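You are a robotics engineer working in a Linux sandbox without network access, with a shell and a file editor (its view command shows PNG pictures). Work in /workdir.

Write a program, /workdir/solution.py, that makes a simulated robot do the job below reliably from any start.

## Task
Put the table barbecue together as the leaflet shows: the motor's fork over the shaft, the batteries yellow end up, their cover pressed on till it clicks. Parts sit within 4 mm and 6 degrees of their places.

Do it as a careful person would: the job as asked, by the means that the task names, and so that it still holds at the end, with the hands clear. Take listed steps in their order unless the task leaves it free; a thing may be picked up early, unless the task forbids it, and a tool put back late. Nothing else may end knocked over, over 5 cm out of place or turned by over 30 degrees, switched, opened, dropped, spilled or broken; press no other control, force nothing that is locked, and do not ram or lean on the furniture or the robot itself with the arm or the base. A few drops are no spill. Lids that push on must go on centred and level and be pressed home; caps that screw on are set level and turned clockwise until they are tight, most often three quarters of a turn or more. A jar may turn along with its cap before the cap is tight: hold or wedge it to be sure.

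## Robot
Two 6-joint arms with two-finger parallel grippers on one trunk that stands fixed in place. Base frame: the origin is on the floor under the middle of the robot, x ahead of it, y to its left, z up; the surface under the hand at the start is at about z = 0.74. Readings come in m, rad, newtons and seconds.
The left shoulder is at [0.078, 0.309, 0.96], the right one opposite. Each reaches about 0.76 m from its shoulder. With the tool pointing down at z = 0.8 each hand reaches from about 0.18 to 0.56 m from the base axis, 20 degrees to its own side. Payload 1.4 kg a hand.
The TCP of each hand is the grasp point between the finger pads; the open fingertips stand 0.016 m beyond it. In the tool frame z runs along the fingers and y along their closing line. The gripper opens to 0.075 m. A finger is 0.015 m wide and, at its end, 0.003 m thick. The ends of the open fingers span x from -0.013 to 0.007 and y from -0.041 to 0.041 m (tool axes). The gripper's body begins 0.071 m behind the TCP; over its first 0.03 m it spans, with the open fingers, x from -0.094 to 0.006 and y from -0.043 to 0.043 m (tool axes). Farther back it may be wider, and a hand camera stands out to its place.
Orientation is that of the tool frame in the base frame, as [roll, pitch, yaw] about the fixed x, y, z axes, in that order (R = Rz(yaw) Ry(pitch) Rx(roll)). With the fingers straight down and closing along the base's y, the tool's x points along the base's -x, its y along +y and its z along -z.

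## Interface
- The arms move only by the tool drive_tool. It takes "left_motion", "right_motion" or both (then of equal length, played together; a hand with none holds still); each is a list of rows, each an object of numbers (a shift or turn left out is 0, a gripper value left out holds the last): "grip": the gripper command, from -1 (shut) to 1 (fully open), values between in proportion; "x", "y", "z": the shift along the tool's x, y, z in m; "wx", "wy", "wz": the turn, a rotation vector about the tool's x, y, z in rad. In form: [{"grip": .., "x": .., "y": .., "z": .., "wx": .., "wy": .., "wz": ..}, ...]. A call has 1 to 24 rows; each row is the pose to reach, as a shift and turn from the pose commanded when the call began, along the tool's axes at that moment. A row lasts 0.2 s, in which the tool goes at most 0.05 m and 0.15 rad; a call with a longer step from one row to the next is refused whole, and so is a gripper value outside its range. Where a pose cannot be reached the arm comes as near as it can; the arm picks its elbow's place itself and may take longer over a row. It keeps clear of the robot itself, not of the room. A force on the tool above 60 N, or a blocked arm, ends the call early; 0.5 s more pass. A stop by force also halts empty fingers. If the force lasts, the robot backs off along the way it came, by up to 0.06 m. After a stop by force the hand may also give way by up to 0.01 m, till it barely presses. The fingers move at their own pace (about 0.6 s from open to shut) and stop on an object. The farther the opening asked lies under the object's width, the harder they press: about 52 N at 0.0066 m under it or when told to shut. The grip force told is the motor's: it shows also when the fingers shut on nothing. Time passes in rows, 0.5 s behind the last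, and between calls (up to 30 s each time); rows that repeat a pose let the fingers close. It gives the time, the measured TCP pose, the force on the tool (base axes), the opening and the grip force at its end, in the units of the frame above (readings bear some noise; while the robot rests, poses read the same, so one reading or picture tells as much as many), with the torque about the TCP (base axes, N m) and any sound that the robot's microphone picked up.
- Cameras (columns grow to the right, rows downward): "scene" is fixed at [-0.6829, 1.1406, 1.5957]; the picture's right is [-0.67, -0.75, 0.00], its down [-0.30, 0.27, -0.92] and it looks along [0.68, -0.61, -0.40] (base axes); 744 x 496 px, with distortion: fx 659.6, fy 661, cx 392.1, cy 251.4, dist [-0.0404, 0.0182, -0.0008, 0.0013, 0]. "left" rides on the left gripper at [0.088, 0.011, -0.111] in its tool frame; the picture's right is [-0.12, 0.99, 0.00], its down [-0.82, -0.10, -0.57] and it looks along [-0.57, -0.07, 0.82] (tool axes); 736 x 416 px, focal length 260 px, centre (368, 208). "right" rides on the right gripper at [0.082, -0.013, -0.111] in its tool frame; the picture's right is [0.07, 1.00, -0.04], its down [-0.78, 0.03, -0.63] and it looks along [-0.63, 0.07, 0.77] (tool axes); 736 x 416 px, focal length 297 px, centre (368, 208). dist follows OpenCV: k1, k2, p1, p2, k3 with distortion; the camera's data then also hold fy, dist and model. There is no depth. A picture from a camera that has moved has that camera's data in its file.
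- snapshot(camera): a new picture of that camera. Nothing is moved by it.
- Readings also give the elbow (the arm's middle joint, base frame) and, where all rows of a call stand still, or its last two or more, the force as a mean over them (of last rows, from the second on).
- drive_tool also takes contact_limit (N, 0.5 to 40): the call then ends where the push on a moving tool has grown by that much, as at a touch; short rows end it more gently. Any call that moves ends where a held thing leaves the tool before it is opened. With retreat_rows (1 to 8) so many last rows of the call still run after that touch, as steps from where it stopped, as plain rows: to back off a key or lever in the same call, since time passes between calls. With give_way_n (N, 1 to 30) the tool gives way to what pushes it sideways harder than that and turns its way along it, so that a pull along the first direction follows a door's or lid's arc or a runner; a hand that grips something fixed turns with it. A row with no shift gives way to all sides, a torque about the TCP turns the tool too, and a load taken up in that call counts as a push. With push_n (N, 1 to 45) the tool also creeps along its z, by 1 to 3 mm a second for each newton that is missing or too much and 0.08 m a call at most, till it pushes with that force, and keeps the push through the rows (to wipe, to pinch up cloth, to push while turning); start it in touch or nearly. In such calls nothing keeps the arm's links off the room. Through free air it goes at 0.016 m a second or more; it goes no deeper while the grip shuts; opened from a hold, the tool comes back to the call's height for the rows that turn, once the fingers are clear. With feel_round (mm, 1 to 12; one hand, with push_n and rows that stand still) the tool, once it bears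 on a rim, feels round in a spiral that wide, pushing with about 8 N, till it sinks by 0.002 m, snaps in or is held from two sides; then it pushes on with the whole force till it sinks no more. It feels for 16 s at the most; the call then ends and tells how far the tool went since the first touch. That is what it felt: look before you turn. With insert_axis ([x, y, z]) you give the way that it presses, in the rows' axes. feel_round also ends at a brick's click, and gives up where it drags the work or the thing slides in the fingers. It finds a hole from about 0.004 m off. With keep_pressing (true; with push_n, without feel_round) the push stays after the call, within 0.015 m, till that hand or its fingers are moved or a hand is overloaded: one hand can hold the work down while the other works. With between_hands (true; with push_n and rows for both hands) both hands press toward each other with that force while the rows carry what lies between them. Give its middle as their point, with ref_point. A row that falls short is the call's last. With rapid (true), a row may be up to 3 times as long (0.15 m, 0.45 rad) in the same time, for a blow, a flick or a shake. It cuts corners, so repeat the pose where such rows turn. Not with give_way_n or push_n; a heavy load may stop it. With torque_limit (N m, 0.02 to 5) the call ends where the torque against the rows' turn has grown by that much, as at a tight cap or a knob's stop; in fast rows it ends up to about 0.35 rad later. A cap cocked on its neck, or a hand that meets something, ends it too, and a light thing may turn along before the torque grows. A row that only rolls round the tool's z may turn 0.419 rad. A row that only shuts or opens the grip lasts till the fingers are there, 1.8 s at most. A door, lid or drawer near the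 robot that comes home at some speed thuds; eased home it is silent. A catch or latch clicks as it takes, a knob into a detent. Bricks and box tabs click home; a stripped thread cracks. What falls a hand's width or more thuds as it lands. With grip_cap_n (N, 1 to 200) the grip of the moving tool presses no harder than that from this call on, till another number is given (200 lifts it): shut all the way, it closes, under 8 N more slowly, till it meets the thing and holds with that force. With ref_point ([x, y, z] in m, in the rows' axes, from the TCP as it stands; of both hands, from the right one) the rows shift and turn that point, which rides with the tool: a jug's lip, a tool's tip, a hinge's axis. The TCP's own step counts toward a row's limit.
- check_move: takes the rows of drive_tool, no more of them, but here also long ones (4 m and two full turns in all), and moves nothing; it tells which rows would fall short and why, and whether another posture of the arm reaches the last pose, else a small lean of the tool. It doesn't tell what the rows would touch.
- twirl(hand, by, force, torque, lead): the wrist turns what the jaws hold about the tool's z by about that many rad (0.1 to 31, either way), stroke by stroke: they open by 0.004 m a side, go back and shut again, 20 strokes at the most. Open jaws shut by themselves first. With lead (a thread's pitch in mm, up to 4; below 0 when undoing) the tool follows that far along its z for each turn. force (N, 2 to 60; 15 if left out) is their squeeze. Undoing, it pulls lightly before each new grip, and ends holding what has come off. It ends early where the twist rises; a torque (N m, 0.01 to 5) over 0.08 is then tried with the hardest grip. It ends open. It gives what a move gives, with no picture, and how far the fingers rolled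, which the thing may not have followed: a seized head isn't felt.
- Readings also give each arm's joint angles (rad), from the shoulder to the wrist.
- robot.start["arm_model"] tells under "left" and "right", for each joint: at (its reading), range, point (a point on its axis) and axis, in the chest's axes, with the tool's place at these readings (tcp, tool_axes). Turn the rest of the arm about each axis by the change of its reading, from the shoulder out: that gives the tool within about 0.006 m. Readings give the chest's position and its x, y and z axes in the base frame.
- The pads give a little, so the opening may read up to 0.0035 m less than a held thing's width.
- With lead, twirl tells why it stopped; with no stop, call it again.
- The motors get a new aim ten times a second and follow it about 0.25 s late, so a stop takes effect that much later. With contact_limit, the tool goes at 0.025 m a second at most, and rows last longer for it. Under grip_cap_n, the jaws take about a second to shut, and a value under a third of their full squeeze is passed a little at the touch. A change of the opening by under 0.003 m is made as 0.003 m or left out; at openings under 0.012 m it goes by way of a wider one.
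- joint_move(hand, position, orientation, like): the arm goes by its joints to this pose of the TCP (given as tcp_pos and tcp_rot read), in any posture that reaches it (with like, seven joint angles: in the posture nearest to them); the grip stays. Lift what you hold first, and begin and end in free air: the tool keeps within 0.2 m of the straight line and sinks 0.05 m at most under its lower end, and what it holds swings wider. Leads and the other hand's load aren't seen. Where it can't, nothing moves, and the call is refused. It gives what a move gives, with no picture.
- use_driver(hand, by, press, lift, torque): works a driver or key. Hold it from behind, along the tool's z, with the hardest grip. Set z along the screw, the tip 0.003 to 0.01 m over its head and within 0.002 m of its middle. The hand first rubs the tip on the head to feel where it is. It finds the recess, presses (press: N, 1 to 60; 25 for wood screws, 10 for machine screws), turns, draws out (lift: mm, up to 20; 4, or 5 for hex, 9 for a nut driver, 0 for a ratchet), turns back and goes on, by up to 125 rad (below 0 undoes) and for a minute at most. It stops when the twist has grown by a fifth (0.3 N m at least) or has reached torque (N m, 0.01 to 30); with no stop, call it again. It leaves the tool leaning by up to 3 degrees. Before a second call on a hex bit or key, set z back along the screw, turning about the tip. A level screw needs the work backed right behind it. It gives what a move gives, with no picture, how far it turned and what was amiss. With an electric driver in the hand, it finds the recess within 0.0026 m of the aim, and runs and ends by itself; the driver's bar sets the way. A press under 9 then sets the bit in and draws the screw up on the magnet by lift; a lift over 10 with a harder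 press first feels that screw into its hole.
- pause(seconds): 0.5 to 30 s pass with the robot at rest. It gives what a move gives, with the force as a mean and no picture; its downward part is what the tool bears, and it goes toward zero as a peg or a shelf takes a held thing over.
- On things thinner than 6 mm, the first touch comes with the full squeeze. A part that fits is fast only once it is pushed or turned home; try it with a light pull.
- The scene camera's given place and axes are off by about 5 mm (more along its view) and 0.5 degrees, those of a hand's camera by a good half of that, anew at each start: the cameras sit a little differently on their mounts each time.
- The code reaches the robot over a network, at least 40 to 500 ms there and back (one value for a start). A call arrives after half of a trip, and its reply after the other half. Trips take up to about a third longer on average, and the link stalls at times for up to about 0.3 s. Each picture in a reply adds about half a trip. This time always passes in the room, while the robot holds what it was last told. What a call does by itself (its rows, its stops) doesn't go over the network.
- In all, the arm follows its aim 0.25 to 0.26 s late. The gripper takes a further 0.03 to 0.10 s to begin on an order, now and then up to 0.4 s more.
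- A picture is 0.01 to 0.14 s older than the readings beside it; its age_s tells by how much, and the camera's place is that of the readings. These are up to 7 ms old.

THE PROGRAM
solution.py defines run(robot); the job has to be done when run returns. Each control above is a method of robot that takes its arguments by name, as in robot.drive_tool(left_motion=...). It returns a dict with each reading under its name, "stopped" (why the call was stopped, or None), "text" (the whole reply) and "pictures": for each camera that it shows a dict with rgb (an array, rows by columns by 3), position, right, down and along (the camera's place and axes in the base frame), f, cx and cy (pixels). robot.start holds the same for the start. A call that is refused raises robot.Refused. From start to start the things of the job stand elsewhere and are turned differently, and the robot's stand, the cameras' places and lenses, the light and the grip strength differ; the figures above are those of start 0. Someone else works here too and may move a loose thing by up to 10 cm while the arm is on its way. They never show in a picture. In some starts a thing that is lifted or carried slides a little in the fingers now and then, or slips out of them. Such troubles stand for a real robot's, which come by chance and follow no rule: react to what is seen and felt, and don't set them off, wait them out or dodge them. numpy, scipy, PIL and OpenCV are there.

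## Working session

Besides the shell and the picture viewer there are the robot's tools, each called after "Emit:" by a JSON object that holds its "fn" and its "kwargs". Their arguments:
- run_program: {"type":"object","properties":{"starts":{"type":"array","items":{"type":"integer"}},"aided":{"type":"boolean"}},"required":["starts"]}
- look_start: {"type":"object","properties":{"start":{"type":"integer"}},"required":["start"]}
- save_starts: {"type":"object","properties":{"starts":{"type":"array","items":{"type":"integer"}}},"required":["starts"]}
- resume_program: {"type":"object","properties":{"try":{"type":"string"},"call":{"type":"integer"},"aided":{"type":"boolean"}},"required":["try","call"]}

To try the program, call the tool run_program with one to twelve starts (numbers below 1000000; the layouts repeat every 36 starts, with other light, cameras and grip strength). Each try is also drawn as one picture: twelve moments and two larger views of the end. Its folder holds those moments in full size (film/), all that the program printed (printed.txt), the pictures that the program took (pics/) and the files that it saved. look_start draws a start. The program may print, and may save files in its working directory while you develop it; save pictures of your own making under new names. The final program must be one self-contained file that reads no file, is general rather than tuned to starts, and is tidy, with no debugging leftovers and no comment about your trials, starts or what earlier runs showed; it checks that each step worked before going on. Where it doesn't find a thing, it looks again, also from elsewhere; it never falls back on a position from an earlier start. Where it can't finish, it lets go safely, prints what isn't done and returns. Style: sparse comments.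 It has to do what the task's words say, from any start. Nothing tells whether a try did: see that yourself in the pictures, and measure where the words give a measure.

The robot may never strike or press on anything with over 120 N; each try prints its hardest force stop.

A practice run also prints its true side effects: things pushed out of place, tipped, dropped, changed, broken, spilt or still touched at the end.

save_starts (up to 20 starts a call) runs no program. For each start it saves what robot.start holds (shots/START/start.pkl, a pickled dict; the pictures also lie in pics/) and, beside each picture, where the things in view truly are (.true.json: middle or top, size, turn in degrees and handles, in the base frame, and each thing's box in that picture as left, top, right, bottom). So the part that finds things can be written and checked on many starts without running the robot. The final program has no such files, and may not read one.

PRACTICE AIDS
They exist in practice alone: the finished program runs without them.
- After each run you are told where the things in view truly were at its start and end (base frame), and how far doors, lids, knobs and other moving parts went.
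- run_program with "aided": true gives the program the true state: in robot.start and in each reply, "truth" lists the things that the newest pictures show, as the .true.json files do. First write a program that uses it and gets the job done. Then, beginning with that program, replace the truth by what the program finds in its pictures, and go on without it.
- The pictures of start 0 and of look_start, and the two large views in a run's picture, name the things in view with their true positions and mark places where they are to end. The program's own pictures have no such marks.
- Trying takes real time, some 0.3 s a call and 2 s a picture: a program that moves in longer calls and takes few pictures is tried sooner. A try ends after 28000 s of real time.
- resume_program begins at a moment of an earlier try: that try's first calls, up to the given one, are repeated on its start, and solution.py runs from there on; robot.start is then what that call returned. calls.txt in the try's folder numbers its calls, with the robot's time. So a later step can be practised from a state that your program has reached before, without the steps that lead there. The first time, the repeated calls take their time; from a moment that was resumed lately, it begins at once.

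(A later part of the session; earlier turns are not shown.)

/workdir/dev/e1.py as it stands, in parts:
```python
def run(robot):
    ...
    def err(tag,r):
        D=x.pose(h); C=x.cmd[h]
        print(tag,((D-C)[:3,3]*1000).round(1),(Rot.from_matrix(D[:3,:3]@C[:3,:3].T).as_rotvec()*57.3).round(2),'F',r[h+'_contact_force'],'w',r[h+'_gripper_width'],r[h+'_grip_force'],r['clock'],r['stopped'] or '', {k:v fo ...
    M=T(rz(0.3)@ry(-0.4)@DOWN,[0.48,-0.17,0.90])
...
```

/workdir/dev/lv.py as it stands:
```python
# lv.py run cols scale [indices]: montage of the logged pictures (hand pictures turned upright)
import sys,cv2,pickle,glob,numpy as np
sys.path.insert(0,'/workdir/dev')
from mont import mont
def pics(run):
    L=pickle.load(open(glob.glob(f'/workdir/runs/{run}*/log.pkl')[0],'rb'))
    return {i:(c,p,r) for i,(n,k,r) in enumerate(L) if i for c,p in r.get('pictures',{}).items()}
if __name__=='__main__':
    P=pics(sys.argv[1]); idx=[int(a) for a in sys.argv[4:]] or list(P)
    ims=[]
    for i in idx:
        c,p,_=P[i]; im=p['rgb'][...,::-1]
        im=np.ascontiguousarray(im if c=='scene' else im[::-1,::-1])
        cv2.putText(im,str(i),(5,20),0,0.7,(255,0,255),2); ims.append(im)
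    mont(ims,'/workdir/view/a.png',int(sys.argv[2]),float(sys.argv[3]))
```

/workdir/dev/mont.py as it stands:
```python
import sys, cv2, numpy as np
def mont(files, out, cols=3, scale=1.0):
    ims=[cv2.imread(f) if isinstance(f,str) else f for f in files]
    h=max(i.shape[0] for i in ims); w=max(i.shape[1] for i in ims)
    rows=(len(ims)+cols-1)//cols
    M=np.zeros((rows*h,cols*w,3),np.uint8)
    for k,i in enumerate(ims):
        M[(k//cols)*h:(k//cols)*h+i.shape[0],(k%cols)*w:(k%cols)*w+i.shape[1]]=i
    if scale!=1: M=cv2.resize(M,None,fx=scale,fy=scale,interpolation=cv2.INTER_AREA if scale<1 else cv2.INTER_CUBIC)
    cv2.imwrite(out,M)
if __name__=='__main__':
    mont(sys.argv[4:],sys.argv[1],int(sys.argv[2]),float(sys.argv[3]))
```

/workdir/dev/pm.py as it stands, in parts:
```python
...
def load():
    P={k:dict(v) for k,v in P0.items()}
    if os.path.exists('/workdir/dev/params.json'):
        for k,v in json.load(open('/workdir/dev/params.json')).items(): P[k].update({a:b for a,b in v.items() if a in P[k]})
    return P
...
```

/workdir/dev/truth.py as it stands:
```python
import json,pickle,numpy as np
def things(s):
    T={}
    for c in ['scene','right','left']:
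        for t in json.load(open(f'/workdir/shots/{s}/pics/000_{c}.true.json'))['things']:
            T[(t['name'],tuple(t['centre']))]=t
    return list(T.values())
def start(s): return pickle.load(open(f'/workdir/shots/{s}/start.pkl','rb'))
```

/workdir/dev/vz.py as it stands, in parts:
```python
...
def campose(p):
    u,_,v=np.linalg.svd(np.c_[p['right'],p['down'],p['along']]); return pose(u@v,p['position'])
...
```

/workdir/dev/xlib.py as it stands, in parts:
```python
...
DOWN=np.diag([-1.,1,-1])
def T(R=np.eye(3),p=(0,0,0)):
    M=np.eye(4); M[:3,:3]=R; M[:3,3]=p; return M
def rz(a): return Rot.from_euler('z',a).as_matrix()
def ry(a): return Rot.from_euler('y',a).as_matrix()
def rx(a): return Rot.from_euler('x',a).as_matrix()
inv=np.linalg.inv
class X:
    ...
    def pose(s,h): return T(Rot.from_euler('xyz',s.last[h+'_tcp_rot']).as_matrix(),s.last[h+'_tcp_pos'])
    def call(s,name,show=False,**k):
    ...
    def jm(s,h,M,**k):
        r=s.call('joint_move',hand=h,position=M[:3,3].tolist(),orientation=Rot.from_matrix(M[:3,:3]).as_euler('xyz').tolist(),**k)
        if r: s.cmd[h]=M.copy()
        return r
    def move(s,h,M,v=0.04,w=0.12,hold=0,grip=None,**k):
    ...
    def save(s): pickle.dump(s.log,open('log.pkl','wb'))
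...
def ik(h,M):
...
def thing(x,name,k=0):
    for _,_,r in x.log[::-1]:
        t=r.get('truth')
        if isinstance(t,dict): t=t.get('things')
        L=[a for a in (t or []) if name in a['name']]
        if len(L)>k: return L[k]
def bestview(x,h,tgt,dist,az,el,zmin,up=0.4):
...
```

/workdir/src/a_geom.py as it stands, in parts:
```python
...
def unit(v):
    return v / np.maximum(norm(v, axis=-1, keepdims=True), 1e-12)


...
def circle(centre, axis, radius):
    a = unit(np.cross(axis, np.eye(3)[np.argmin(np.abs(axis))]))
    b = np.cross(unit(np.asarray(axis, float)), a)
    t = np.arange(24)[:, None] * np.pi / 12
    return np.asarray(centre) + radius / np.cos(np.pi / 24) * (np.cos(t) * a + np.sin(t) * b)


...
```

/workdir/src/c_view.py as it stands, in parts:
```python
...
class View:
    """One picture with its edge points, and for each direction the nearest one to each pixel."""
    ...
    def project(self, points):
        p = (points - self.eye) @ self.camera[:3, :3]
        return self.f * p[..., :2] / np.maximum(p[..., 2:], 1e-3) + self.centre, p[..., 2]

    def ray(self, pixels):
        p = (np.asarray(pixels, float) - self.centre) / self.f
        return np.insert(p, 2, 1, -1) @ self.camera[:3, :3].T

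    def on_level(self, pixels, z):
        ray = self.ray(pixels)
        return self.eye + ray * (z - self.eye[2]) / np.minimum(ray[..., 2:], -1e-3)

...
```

View /workdir/view/a.png

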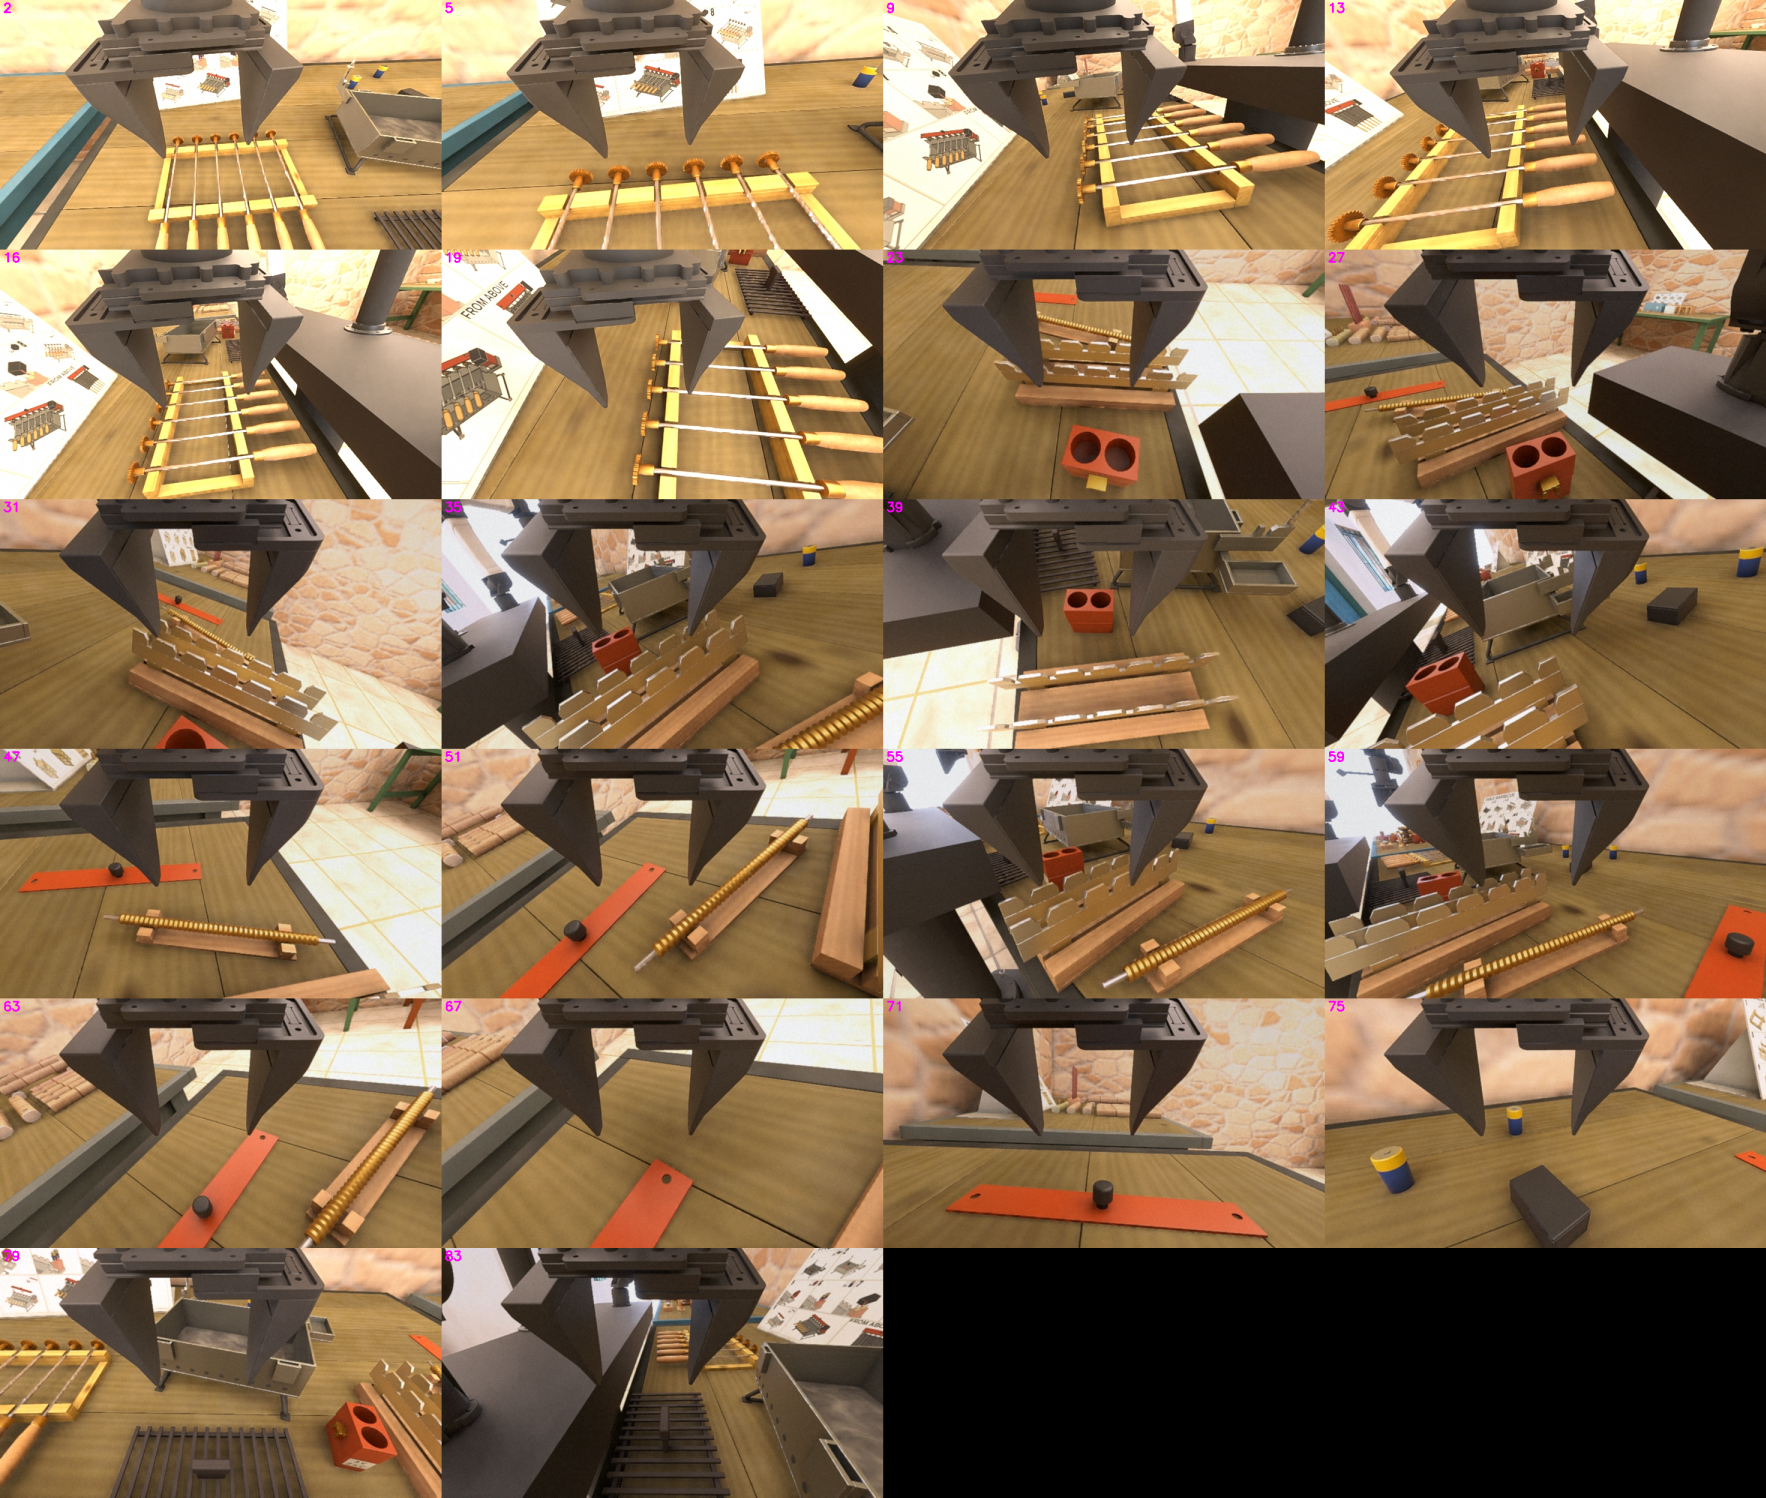

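View /workdir/view/b.png

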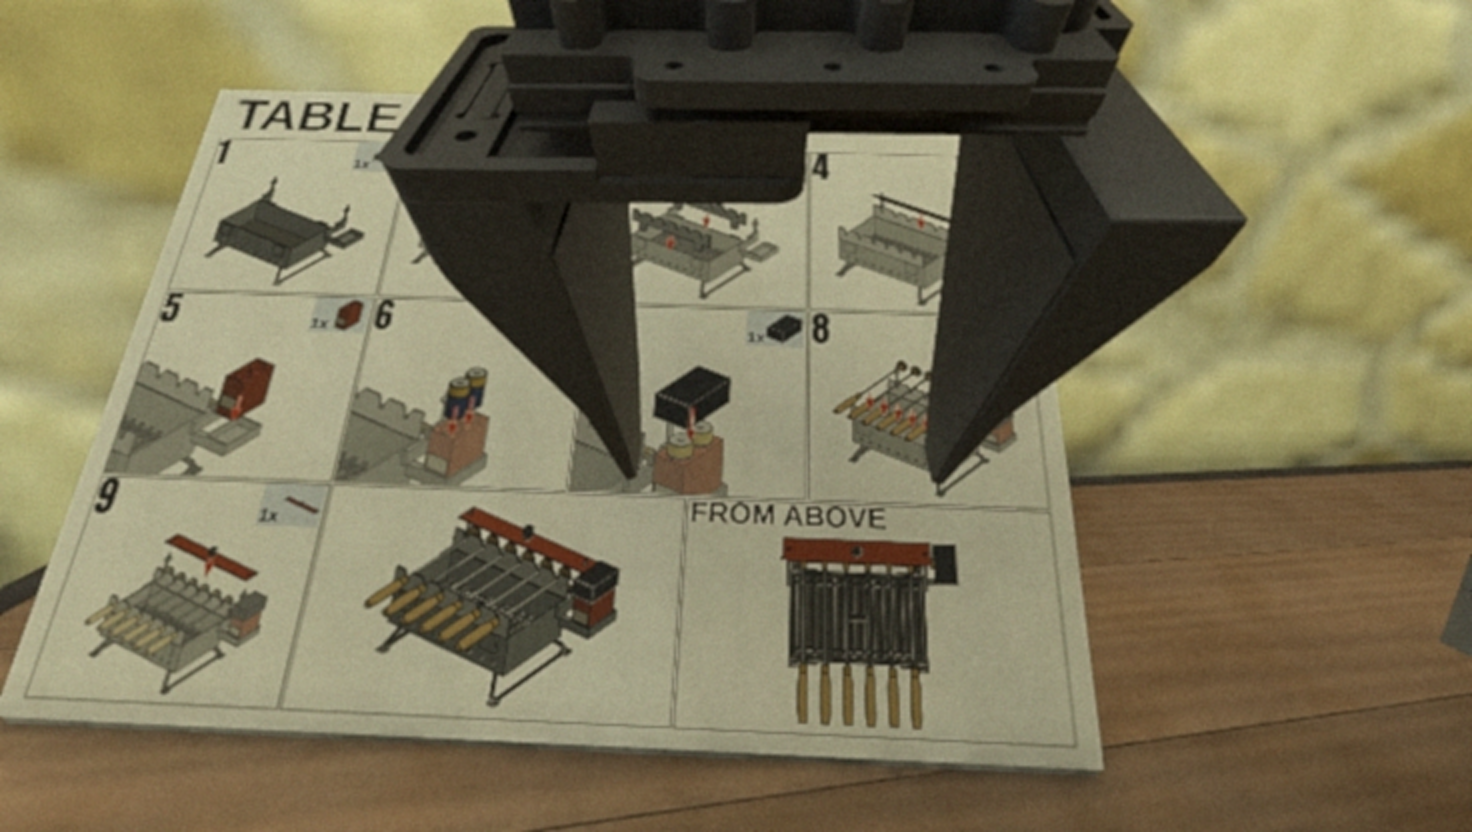

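```bash
cd /workdir && cat > dev/lay.py <<'E'
import sys; sys.path.insert(0,'/workdir/dev')
from truth import *; import cv2
from mont import mont
ims=[]
K=210
for s in range(36):
    im=np.full((215,330,3),255,np.uint8)
    P=lambda p:(int((0.72-p[1])*K),int((0.98-p[0])*K))
    for y in (0.3,-0.3):
        cv2.circle(im,P((0.06,y)),3,(0,0,0),-1)
        for r in (0.48,0.69): cv2.circle(im,P((0.06,y)),int(r*K),(200,200,200),1)
    for t in things(s):
        a=np.radians(t['yaw']); R=np.array([[np.cos(a),-np.sin(a)],[np.sin(a),np.cos(a)]]); c=np.array(t['centre'][:2]); h=np.array(t['size'][:2])/2
        n=t['name']
        col={'trough':(120,120,120),'grate':(0,0,0),'rest':(200,100,200),'shaft':(0,180,200),'motor':(0,0,255),'battery':(255,0,0),'cover':(0,0,0),'guard':(0,80,255),'spit':(0,160,0)}[n.split()[-1]]
        rects=[(-h,h)]
        if 'trough' in n: o=np.array([.025,.0225]); rects=[(np.array([-.12,-.087])-o,np.array([.12,.087])-o),(np.array([.139,.061])-o,np.array([.181,.132])-o),(np.array([-.126,.09])-o,np.array([.126,.12])-o)]
        for lo,hi in rects:
            q=np.array([lo,[hi[0],lo[1]],hi,[lo[0],hi[1]]])@R.T+c
            pts=np.array([P(p) for p in q])
            (cv2.fillPoly(im,[pts],col) if n.split()[-1] in('motor','battery','cover','guard') else cv2.polylines(im,[pts],True,col,1))
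    cv2.putText(im,str(s),(3,15),0,0.5,(0,0,0),1); cv2.rectangle(im,(0,0),(329,214),(0,0,0),1)
    ims.append(im)
mont(ims,'/workdir/view/a.png',6)
E
python dev/lay.py
```

```text
(no output)
```

View /workdir/view/a.png

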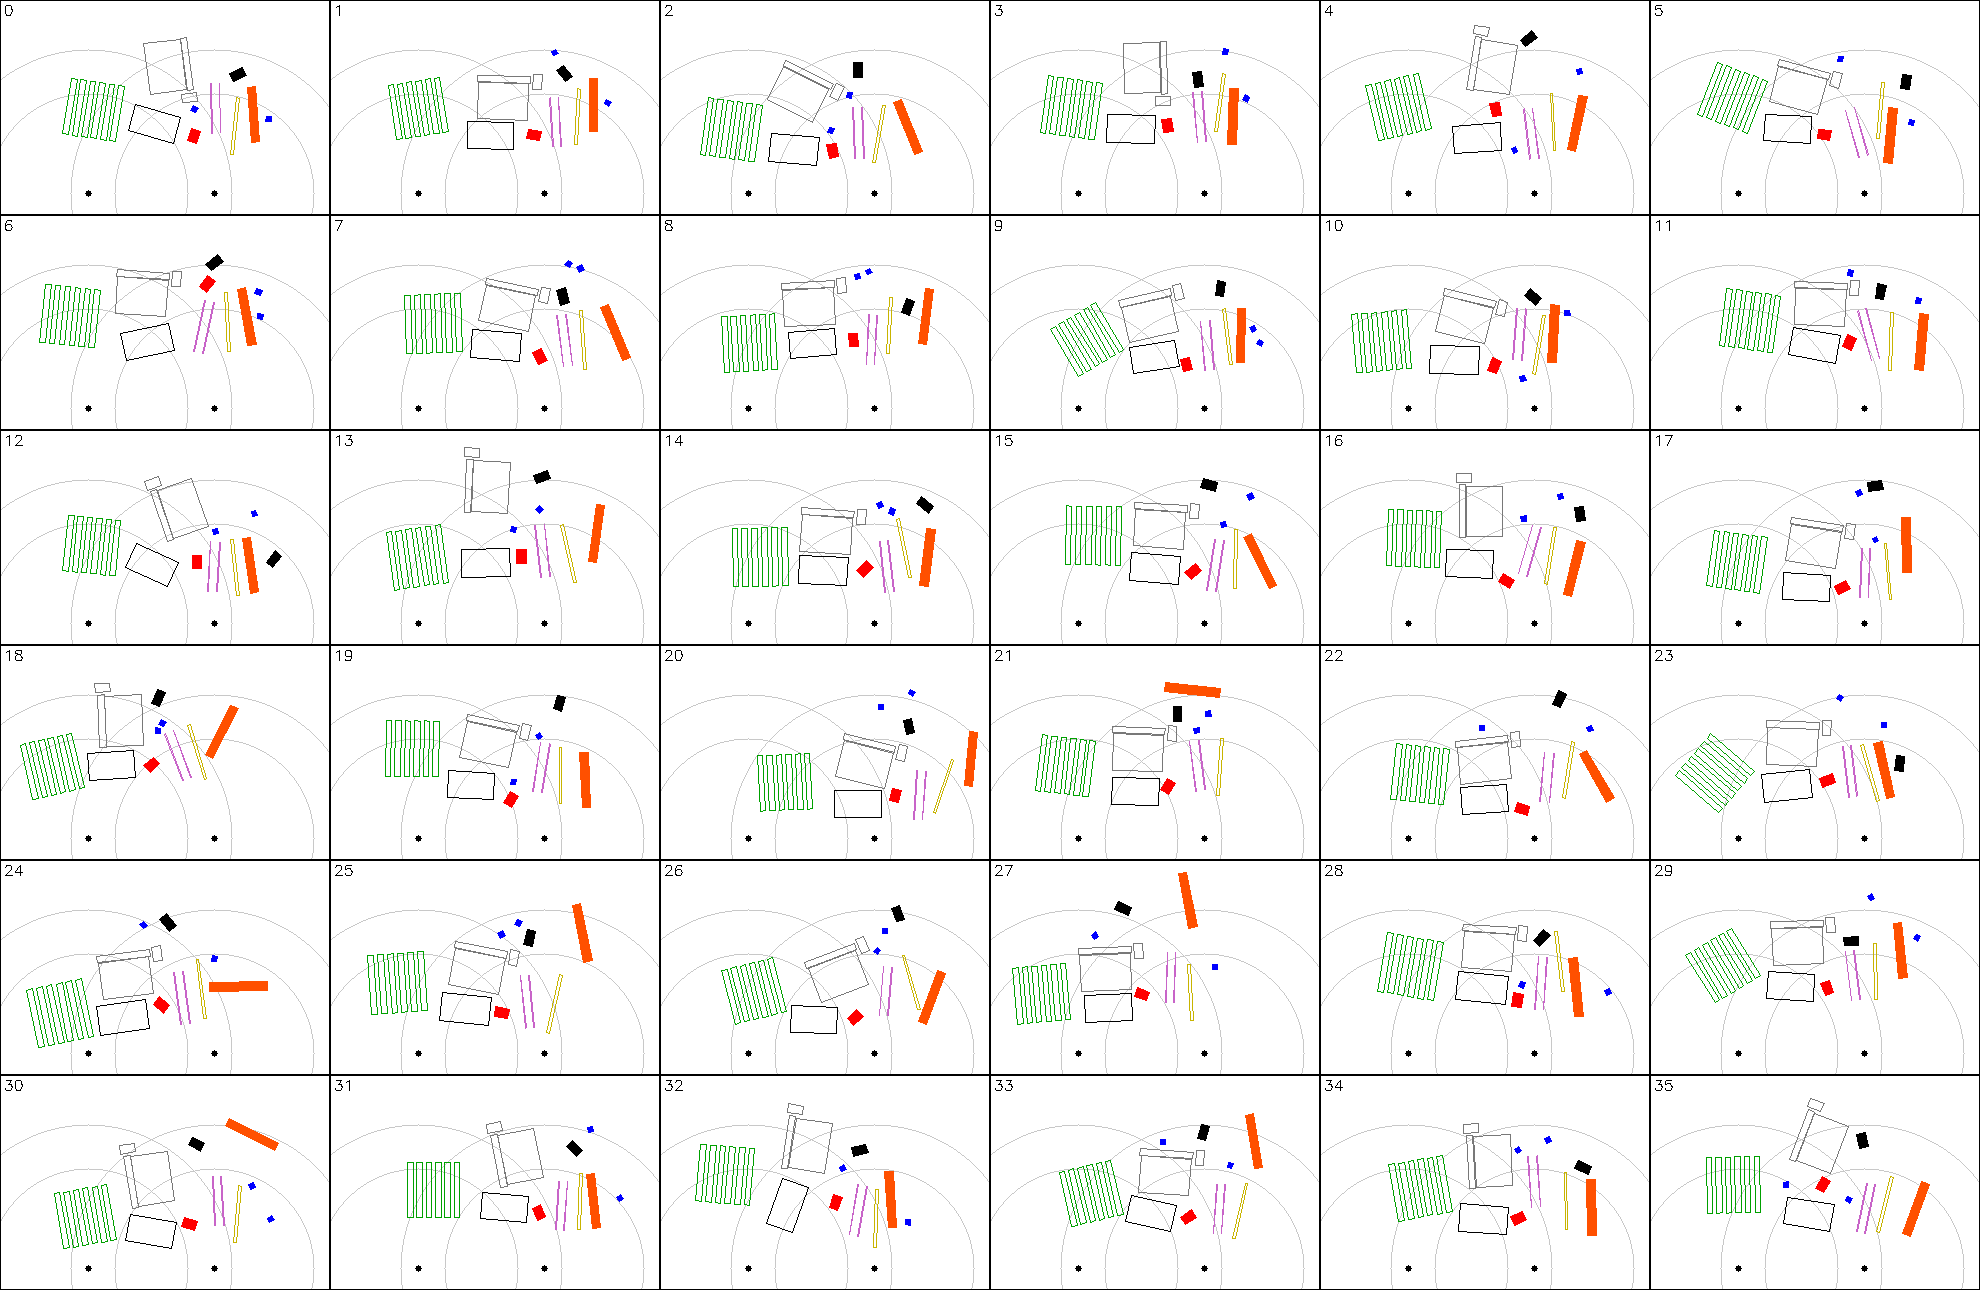

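```bash
cd /workdir && cat > dev/e2.py <<'E'

def fk(h,a):
    sg=1 if h=='left' else -1
    Z=rz(a[0]); th=a[1]+a[2]+a[3]
    W=np.array([0.06,0.3*sg,0.96])+Z@(np.array([0.02,0,0])+ry(a[1])@[0,0,.264]+ry(a[1]+a[2])@[.245,0,.06]+ry(th)@[0,0,-.074])
    R=Z@ry(th)@rx(a[4])@rz(a[5])@DOWN
    return T(R,W+R@[.044,0,.1663])
def ang(h,M):
    q=ik(h,M); sg=1 if h=='left' else -1
    return np.array([-sg*q[0],q[1],q[3]-np.pi/2,q[4]-np.pi/2,sg*(q[5]-np.pi/2),sg*q[6]])
def rows(x,h,Ms,**k):
    R=[]
    for M in Ms:
        D=inv(x.cmd[h])@M; R.append(dict(zip(('x','y','z','wx','wy','wz'),map(float,np.r_[D[:3,3],Rot.from_matrix(D[:3,:3]).as_rotvec()]))))
    r=x.call('drive_tool',**{h+'_motion':R},**k); x.cmd[h]=Ms[-1].copy(); return r
def err(x,h,M):
    P=x.pose(h); return np.r_[(P[:3,3]-M[:3,3])*1000,np.degrees(Rot.from_matrix(P[:3,:3]@M[:3,:3].T).as_rotvec())].round(2)
def run(robot):
    x=X(robot); h='right'
    for yaw in (0,1.57,-1.2):
        M=T(rz(yaw)@DOWN,(0.33,-0.12,0.96)); x.jm(h,M,like=ik(h,M).tolist())
        if yaw==0:
            V,q,c=bestview(x,'left',np.array([0.33,-0.12,1.06]),0.3,np.radians(-75),np.radians(10),0.98)
            x.jm('left',V,like=q.tolist())
        x.call('snapshot',camera='left')
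    x.call('snapshot',camera='scene')
    M=T(DOWN,(0.28,0.43,1.0)); x.jm('left',M,like=ik('left',M).tolist())
    for G in (T(rz(1.2)@ry(-0.2)@DOWN,(0.40,-0.1,0.95)),T(rz(-0.5)@ry(-0.5)@DOWN,(0.55,-0.35,0.95)),T(rz(0.1)@DOWN,(0.3,-0.25,0.9))):
        U=T(p=(0,0,0.03))@G; x.jm(h,U,like=ik(h,U).tolist())
        g=ang(h,G); up=ang(h,T(p=(0,0,0.006))@G); s=np.sign(g-up); c=g.copy()
        for it in range(5):
            back=up-g-s*np.array([.006,.004,.004,.012,.015,.015])
            rows(x,h,[fk(h,c+back*f) for f in (1,1,0.6,0.3,0.1,0,0)])
            e=ang(h,x.pose(h))-c
            print(it,err(x,h,G),'lag',(e*1000).round(1),s)
            if it==4:
                x.call('pause',seconds=1); print('  p',err(x,h,G))
                break
            c=g-e
        C=x.cmd[h].copy()
        for d in (2,5,10,20):
            D=T(p=(0,0,-d/1000)); x.move(h,D@C,v=0.003); print('  down',d,err(x,h,D@G))
    tz=thing(x,'trough')['foot_top_z'][0]+0.002
    G=T(DOWN,(0.40,-0.68,tz+0.2)); G[:2,3]=(0.25,-0.66); x.jm(h,G,like=ik(h,G).tolist())
    G[2,3]=tz+0.04; x.move(h,G,grip=-1,v=0.02)
    for k in range(14):
        G[2,3]-=0.003; x.move(h,G); print('z',round((G[2,3]-tz)*1000),err(x,h,G),x.last[h+'_contact_force'])
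        if x.last[h+'_contact_force'][2]>25: break
    G[2,3]=tz+0.1; x.move(h,G)
    x.save()
E
cat dev/xlib.py dev/e2.py > solution.py
```

```text
(no output)
```

Emit:
{"fn": "run_program", "kwargs": {"starts": [9], "aided": true}}

```text
start 9: the program ran to its end; ended at 83 s after 58 calls; force stops 0; side effects: none; picture: runs/009_start9/film.png
truly, at the start (base frame, m): barbecue trough middle [0.51, -0.062, 0.828], turned -77.0 degrees; charcoal grate middle [0.303, -0.062, 0.776], turned -81.0 degrees; notched spit rest middle [0.361, -0.337, 0.785], turned 5.0 degrees; notched spit rest middle [0.357, -0.293, 0.785], turned 5.0 degrees; brass worm shaft middle [0.4, -0.411, 0.771], turned 7.0 degrees; red spit motor middle [0.268, -0.217, 0.781], turned -77.0 degrees; blue battery middle [0.372, -0.568, 0.773], turned 54.0 degrees; blue battery middle [0.439, -0.533, 0.773], turned -61.0 degrees; cogged spit middle [0.329, 0.354, 0.772], turned -59.0 degrees; cogged spit middle [0.352, 0.316, 0.772], turned -59.0 degrees; cogged spit middle [0.376, 0.277, 0.772], turned -58.0 degrees; cogged spit middle [0.398, 0.239, 0.772], turned -59.0 degrees; cogged spit middle [0.421, 0.2, 0.772], turned -60.0 degrees; cogged spit middle [0.444, 0.162, 0.772], turned -59.0 degrees; red cog guard middle [0.406, -0.477, 0.761], turned -1.0 degrees; battery cover middle [0.629, -0.378, 0.763], turned -100.0 degrees
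truly, at the end (base frame, m): barbecue trough middle [0.57, -0.008, 0.828], turned -75.0 degrees; charcoal grate middle [0.303, -0.062, 0.776], turned -81.0 degrees; notched spit rest middle [0.361, -0.337, 0.785], turned 5.0 degrees; notched spit rest middle [0.357, -0.293, 0.785], turned 5.0 degrees; brass worm shaft middle [0.4, -0.411, 0.771], turned 7.0 degrees; red spit motor middle [0.268, -0.217, 0.781], turned -77.0 degrees; blue battery middle [0.372, -0.568, 0.773], turned 54.0 degrees; blue battery middle [0.439, -0.533, 0.773], turned -61.0 degrees; cogged spit middle [0.329, 0.354, 0.772], turned -59.0 degrees; cogged spit middle [0.352, 0.316, 0.772], turned -59.0 degrees; cogged spit middle [0.376, 0.277, 0.772], turned -58.0 degrees; cogged spit middle [0.398, 0.239, 0.772], turned -59.0 degrees; cogged spit middle [0.421, 0.2, 0.772], turned -60.0 degrees; cogged spit middle [0.444, 0.162, 0.772], turned -59.0 degrees; red cog guard middle [0.406, -0.477, 0.761], turned -1.0 degrees; battery cover middle [0.629, -0.378, 0.763], turned -100.0 degrees
.  0.]
  p [-0.3  -0.3  -0.5  -0.02 -0.21  0.11]
  down 2 [-0.4  -0.8  -0.4  -0.02 -0.21  0.11]
  down 5 [-0.4  -0.6  -0.6  -0.02 -0.21  0.11]
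  down 10 [-0.1  -0.4   1.   -0.01 -0.33  0.08]
  down 20 [-0.2  -0.7   0.4  -0.01 -0.33  0.08]
0 [-0.8  -0.1  -0.5   0.14  0.32 -0.05] lag [-1.   2.6 -3.9  7.1  1.9 -0.8] [ 0. -1.  1. -1.  0.  0.]
1 [ 0.3   0.1  -0.3  -0.15 -0.31 -0.02] lag [ 0.1 -2.1  6.5 -4.1 -0.7 -1.2] [ 0. -1.  1. -1.  0.  0.]
2 [ 0.   -0.2  -0.6   0.14  0.32 -0.11] lag [-1.   4.4 -3.2  5.1  0.7 -2.8] [ 0. -1.  1. -1.  0.  0.]
3 [-0.2   0.2   1.8  -0.12 -0.26 -0.02] lag [ 0.1 -1.5  0.4  2.8 -1.5 -3.4] [ 0. -1.  1. -1.  0.  0.]
4 [-0.4   0.6  -1.6  -0.1  -0.01  0.04] lag [ 2.  -4.1 11.  -5.5 -3.6 -3.7] [ 0. -1.  1. -1.  0.  0.]
  p [-0.4   0.6  -1.6  -0.1  -0.01  0.04]
  down 2 [ 0.6   0.1   0.   -0.16 -0.24 -0.05]
  down 5 [-0.2  -0.3  -1.3  -0.11 -0.14 -0.05]
  down 10 [ 0.    0.2  -0.6  -0.1  -0.01 -0.02]
  down 20 [-0.1  -0.5   0.2  -0.1  -0.01 -0.14]
0 [ 0.1  -0.2   0.4  -0.11  0.16 -0.14] lag [-0.4  2.6 -4.1  4.6 -1.3 -2.1] [ 0.  1.  1. -1.  0.  0.]
1 [ 0.3   0.1  -0.9   0.1  -0.1  -0.02] lag [-1.1  2.9 -1.  -0.9  0.1 -1.7] [ 0.  1.  1. -1.  0.  0.]
2 [-1.   -0.5   1.3   0.09  0.01 -0.14] lag [-3.4 -2.8  0.   3.7  1.7 -1.8] [ 0.  1.  1. -1.  0.  0.]
3 [ 0.2   0.1  -0.7   0.08  0.12  0.09] lag [-4.   0.6 -0.6  2.7  3.4  0.3] [ 0.  1.  1. -1.  0.  0.]
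4 [-0.1   0.4  -0.2  -0.07 -0.24  0.15] lag [-1.  -2.8  3.4 -1.7  1.5  0. ] [ 0.  1.  1. -1.  0.  0.]
  p [-0.1   0.3  -0.2  -0.18 -0.25  0.15]
  down 2 [ 0.1   0.9   0.7  -0.06 -0.29  0.26]
  down 5 [ 0.7   0.4   1.3  -0.06 -0.29  0.15]
  down 10 [ 0.1   0.8   0.6  -0.06 -0.29  0.26]
  down 20 [ 0.2   0.7   0.5  -0.06 -0.29  0.26]
z 37 [ 0.2   0.    1.3   0.03 -0.11 -0.09] [-1.5, 0.9, 1.2]
z 34 [ 0.7  -0.4   1.5  -0.09 -0.11 -0.09] [-0.2, 0.4, 1.3]
z 31 [ 0.   -0.8   1.2  -0.09 -0.11 -0.09] [2.8, -3.1, -0.6]
z 28 [-0.4   0.3   1.3   0.03 -0.11 -0.09] [0.0, -0.2, 0.3]
z 25 [-0.4   0.4   1.2   0.03 -0.11 -0.09] [0.0, -0.2, 1.5]
z 22 [-0.3   0.3   1.    0.03 -0.11 -0.09] [-0.7, 0.6, 1.0]
z 19 [-0.2   0.    1.2  -0.09 -0.11 -0.09] [1.0, -0.2, 1.4]
z 16 [-0.4  -0.1   3.    0.03 -0.11 -0.09] [0.3, 1.4, 5.4]
z 13 [-0.8  -0.1   5.2   0.02  0.29 -0.21] [-1.5, 3.7, 8.5]
z 10 [-1.3  -0.3   7.4  -0.09  0.46 -0.21] [0.3, 3.0, 15.2]
z 7 [-1.4  -0.1  10.   -0.09  0.57 -0.21] [1.2, 0.7, 16.8]
z 4 [-1.8   0.   12.6  -0.09  0.57 -0.21] [1.4, 0.9, 20.1]
z 1 [-2.    0.4  14.6  -0.09  0.8  -0.26] [0.5, 2.8, 25.3]
```

Emit:
{"fn": "save_starts", "kwargs": {"starts": [65,40,63,101]}}

```text
shots/65: start.pkl, pics/000_scene.true.json, pics/000_right.true.json, pics/000_left.true.json
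shots/40: start.pkl, pics/000_scene.true.json, pics/000_right.true.json, pics/000_left.true.json
shots/63: start.pkl, pics/000_scene.true.json, pics/000_right.true.json, pics/000_left.true.json
shots/101: start.pkl, pics/000_scene.true.json, pics/000_right.true.json, pics/000_left.true.json
```

```bash
cd /workdir && head -8 runs/009_start9/printed.txt; python - <<'E'
import sys; sys.path.insert(0,'dev')
from truth import *
for s in (29,65,101,4,40,27,63):
    print(s,[(t['name'].split()[-1][:4],t['centre'],t['yaw'],round(float(np.hypot(t['centre'][0]-.06,t['centre'][1]+.3)),3)) for t in things(s) if t['name'].split()[-1] in('trough','battery','cover','guard')])
E
python dev/lv.py 009 2 1.2
```

```text
0 [-0.1   0.   -0.3  -0.09  0.25 -0.1 ] lag [-0.3  4.3 -5.2  5.3  0.8 -1.5] [ 0. -1.  1. -1.  0.  0.]
1 [-0.3  -0.2   0.    0.15 -0.09 -0.09] lag [-1.  -0.   1.2  0.3  2.  -2.6] [ 0. -1.  1. -1.  0.  0.]
2 [ 1.2  -0.3   0.9   0.09 -0.25  0.11] lag [-2.7 -1.  -1.  -0.7  1.6  1.1] [ 0. -1.  1. -1.  0.  0.]
3 [-0.6   0.2  -0.3  -0.23  0.19  0.17] lag [-0.7  2.4 -4.7  4.8 -0.1  2.3] [ 0. -1.  1. -1.  0.  0.]
4 [-0.3  -0.3  -0.5  -0.02 -0.21  0.11] lag [ 0.  -2.4  4.3 -2.3 -2.   3.8] [ 0. -1.  1. -1.  0.  0.]
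  p [-0.3  -0.3  -0.5  -0.02 -0.21  0.11]
  down 2 [-0.4  -0.8  -0.4  -0.02 -0.21  0.11]
  down 5 [-0.4  -0.6  -0.6  -0.02 -0.21  0.11]
29 [('trou', [0.593, -0.007, 0.829], -88.0, 0.608), ('batt', [0.61, -0.552, 0.772], -33.0, 0.605), ('batt', [0.802, -0.333, 0.772], -58.0, 0.743), ('guar', [0.549, -0.471, 0.761], -174.0, 0.518), ('cove', [0.593, -0.239, 0.763], -178.0, 0.536)]
65 [('trou', [0.593, -0.007, 0.829], -88.0, 0.608), ('batt', [0.61, -0.552, 0.772], -33.0, 0.605), ('batt', [0.802, -0.333, 0.772], -58.0, 0.743), ('guar', [0.549, -0.471, 0.761], -174.0, 0.518), ('cove', [0.593, -0.239, 0.763], -177.0, 0.536)]
101 [('trou', [0.593, -0.007, 0.829], -88.0, 0.608), ('batt', [0.61, -0.552, 0.772], -33.0, 0.605), ('batt', [0.802, -0.333, 0.772], -58.0, 0.743), ('guar', [0.549, -0.471, 0.761], -174.0, 0.518), ('cove', [0.593, -0.239, 0.763], -177.0, 0.536)]
4 [('trou', [0.689, -0.099, 0.821], -9.0, 0.66), ('batt', [0.264, -0.206, 0.763], 23.0, 0.225), ('batt', [0.638, -0.515, 0.763], -168.0, 0.617), ('guar', [0.393, -0.505, 0.752], -12.0, 0.391), ('cove', [0.795, -0.274, 0.754], -141.0, 0.735)]
40 [('trou', [0.689, -0.099, 0.821], -9.0, 0.66), ('batt', [0.264, -0.206, 0.763], 23.0, 0.225), ('batt', [0.638, -0.515, 0.763], -168.0, 0.617), ('guar', [0.393, -0.505, 0.752], -12.0, 0.391), ('cove', [0.795, -0.274, 0.754], -141.0, 0.735)]
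27 [('trou', [0.468, 0.145, 0.829], -88.0, 0.604), ('batt', [0.472, -0.351, 0.773], 179.0, 0.415), ('batt', [0.62, 0.219, 0.773], -142.0, 0.764), ('guar', [0.789, -0.221, 0.761], 11.0, 0.733), ('cove', [0.748, 0.085, 0.763], -23.0, 0.788)]
63 [('trou', [0.468, 0.145, 0.829], -88.0, 0.604), ('batt', [0.472, -0.351, 0.773], 179.0, 0.415), ('batt', [0.62, 0.219, 0.773], -142.0, 0.764), ('guar', [0.789, -0.221, 0.761], 11.0, 0.733), ('cove', [0.748, 0.085, 0.763], -23.0, 0.788)]
```

View /workdir/view/a.png

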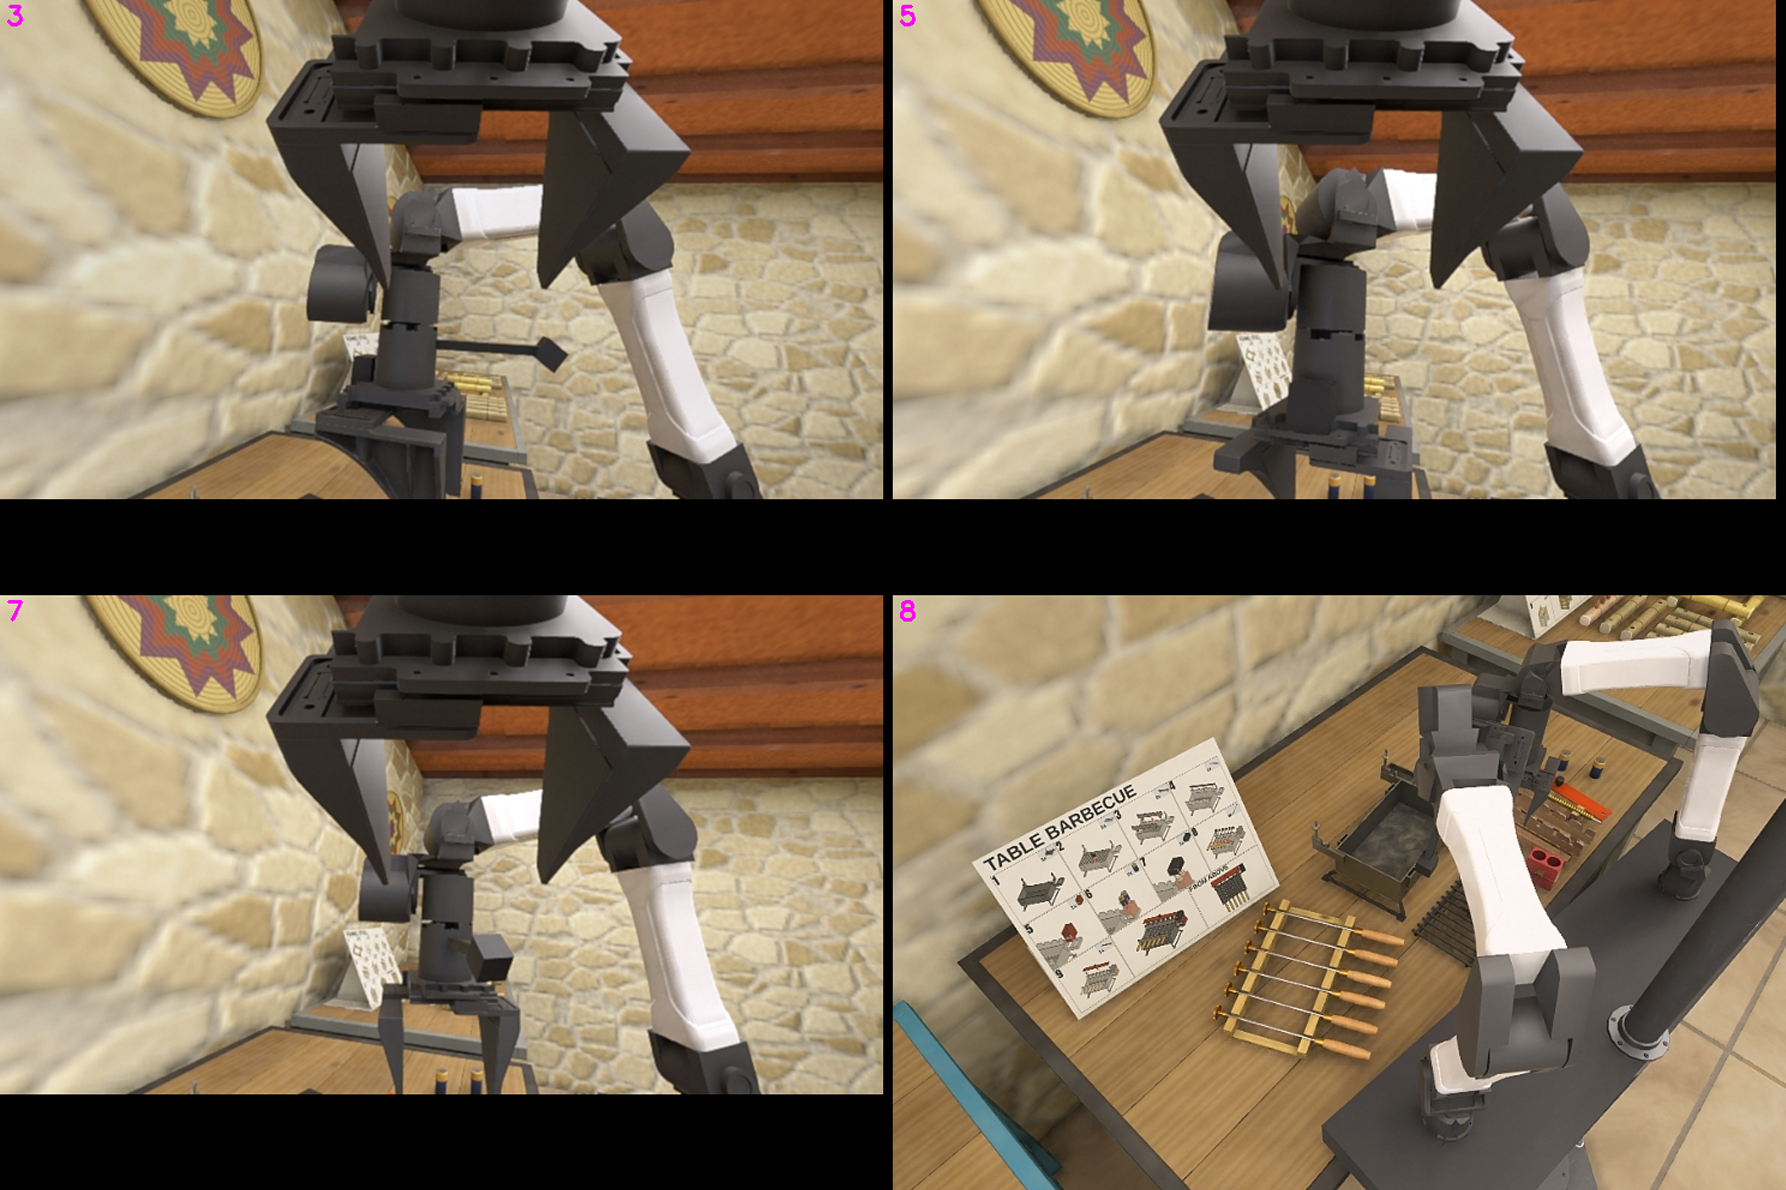

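```bash
cd /workdir && df -h . | tail -1
python - <<'E'
import sys; sys.path.insert(0,'dev')
from vz import *; from lv import pics; from truth import *
P=pics('009'); p=P[8][1]; v=View(p,campose(p))
f=lambda x,y:((x-893)/1.2,(y-595)/1.2)
print('plate',[v.on_level(f(*q),0.893).round(3) for q in ((1323,1122),(1673,819))])
tz=0.748
print('leaflet foot',[v.on_level(f(*q),tz).round(3) for q in ((1079,1019),(1280,886))])
print('table',[v.on_level(f(*q),tz).round(3) for q in ((958,963),(1423,647),(1683,760))])
a,b=[v.on_level(f(*q),tz) for q in ((1079,1019),(1280,886))]
u=unit(b-a)
for q,o in (((972,862),a),((1214,738),b)):
    r=v.ray(f(*q)); t=((o-v.eye)@u)/(r@u); e=v.eye+r*t-o; print(e,norm(e),np.degrees(np.arctan2(norm(e[:2]),e[2])),norm(b-a))
im=cv2.imread('runs/009_start9/pics/008_scene.png'); print(np.abs(im[...,::-1].astype(int)-p['rgb']).max())
ims=[]
for s in range(0,36):
    p=start(s)['pictures']['scene']; v=View(p,campose(p)); tz=things(s)[0]['foot_top_z'][0]
    X,Y=np.meshgrid(np.arange(1.1,0.05,-0.005),np.arange(0.8,-0.85,-0.005),indexing='ij')
    px=v.project(np.stack([X,Y,0*X+tz],-1))[0].astype(np.float32)
    im=cv2.remap(v.rgb[...,::-1],px[...,0],px[...,1],cv2.INTER_LINEAR); cv2.putText(im,str(s),(3,15),0,0.5,(255,0,255),2); ims.append(im)
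mont(ims,'view/a.png',6)
E
```

```text
/dev/vda        252G  1.7G   80G   3% /
plate [array([0.15 , 0.431, 0.893]), array([ 0.131, -0.384,  0.893])]
leaflet foot [array([0.583, 0.584, 0.748]), array([0.578, 0.162, 0.748])]
table [array([0.823, 0.688, 0.748]), array([ 0.962, -0.654,  0.748]), array([ 0.248, -0.747,  0.748])]
[ 0.136 -0.002  0.277] 0.3084137915069406 26.114708112104125 0.4230088466156305
[ 0.154 -0.002  0.261] 0.3027388512293296 30.47086184413546 0.4230088466156305[ WARN:0@0.360] global loadsave.cpp:275 findDecoder imread_('runs/009_start9/pics/008_scene.png'): can't open/read file: check file path/integrity
Traceback (most recent call last):
  File "<stdin>", line 13, in <module>
TypeError: 'NoneType' object is not subscriptable
```

```bash
cd /workdir && ls runs/009_start9/pics; head -12 runs/009_start9/calls.txt | cut -c1-150; python - <<'E'
import sys; sys.path.insert(0,'dev')
from vz import *; from lv import pics; from truth import *
import glob
P=pics('009'); p=P[8][1]
im=cv2.imread(sorted(glob.glob('runs/009_start9/pics/*_scene.png'))[-1]); print(np.abs(im[...,::-1].astype(int)-p['rgb']).max())
ims=[]
for s in range(0,36):
    p=start(s)['pictures']['scene']; v=View(p,campose(p)); tz=things(s)[0]['foot_top_z'][0]
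    X,Y=np.meshgrid(np.arange(1.1,0.05,-0.005),np.arange(0.8,-0.85,-0.005),indexing='ij')
    px=v.project(np.stack([X,Y,0*X+tz],-1))[0].astype(np.float32)
    im=cv2.remap(v.rgb[...,::-1],px[...,0],px[...,1],cv2.INTER_LINEAR); cv2.putText(im,str(s),(3,15),0,0.5,(255,0,255),2); ims.append(im)
mont(ims,'view/a.png',6)
E
```

```text
000_left.json
000_left.png
000_right.json
000_right.png
000_scene.json
000_scene.png
003_left.json
003_left.png
005_left.json
005_left.png
008_left.json
008_left.png
009_scene.json
009_scene.png
1 1.1 s joint_move
2 2.6 s joint_move
3 2.9 s snapshot
4 4.4 s joint_move
5 4.6 s snapshot
6 6.6 s joint_move
7 6.8 s snapshot
8 7.1 s snapshot
9 8.9 s joint_move
10 10.6 s joint_move
11 12.8 s drive_tool
12 14.9 s drive_tool
0
```

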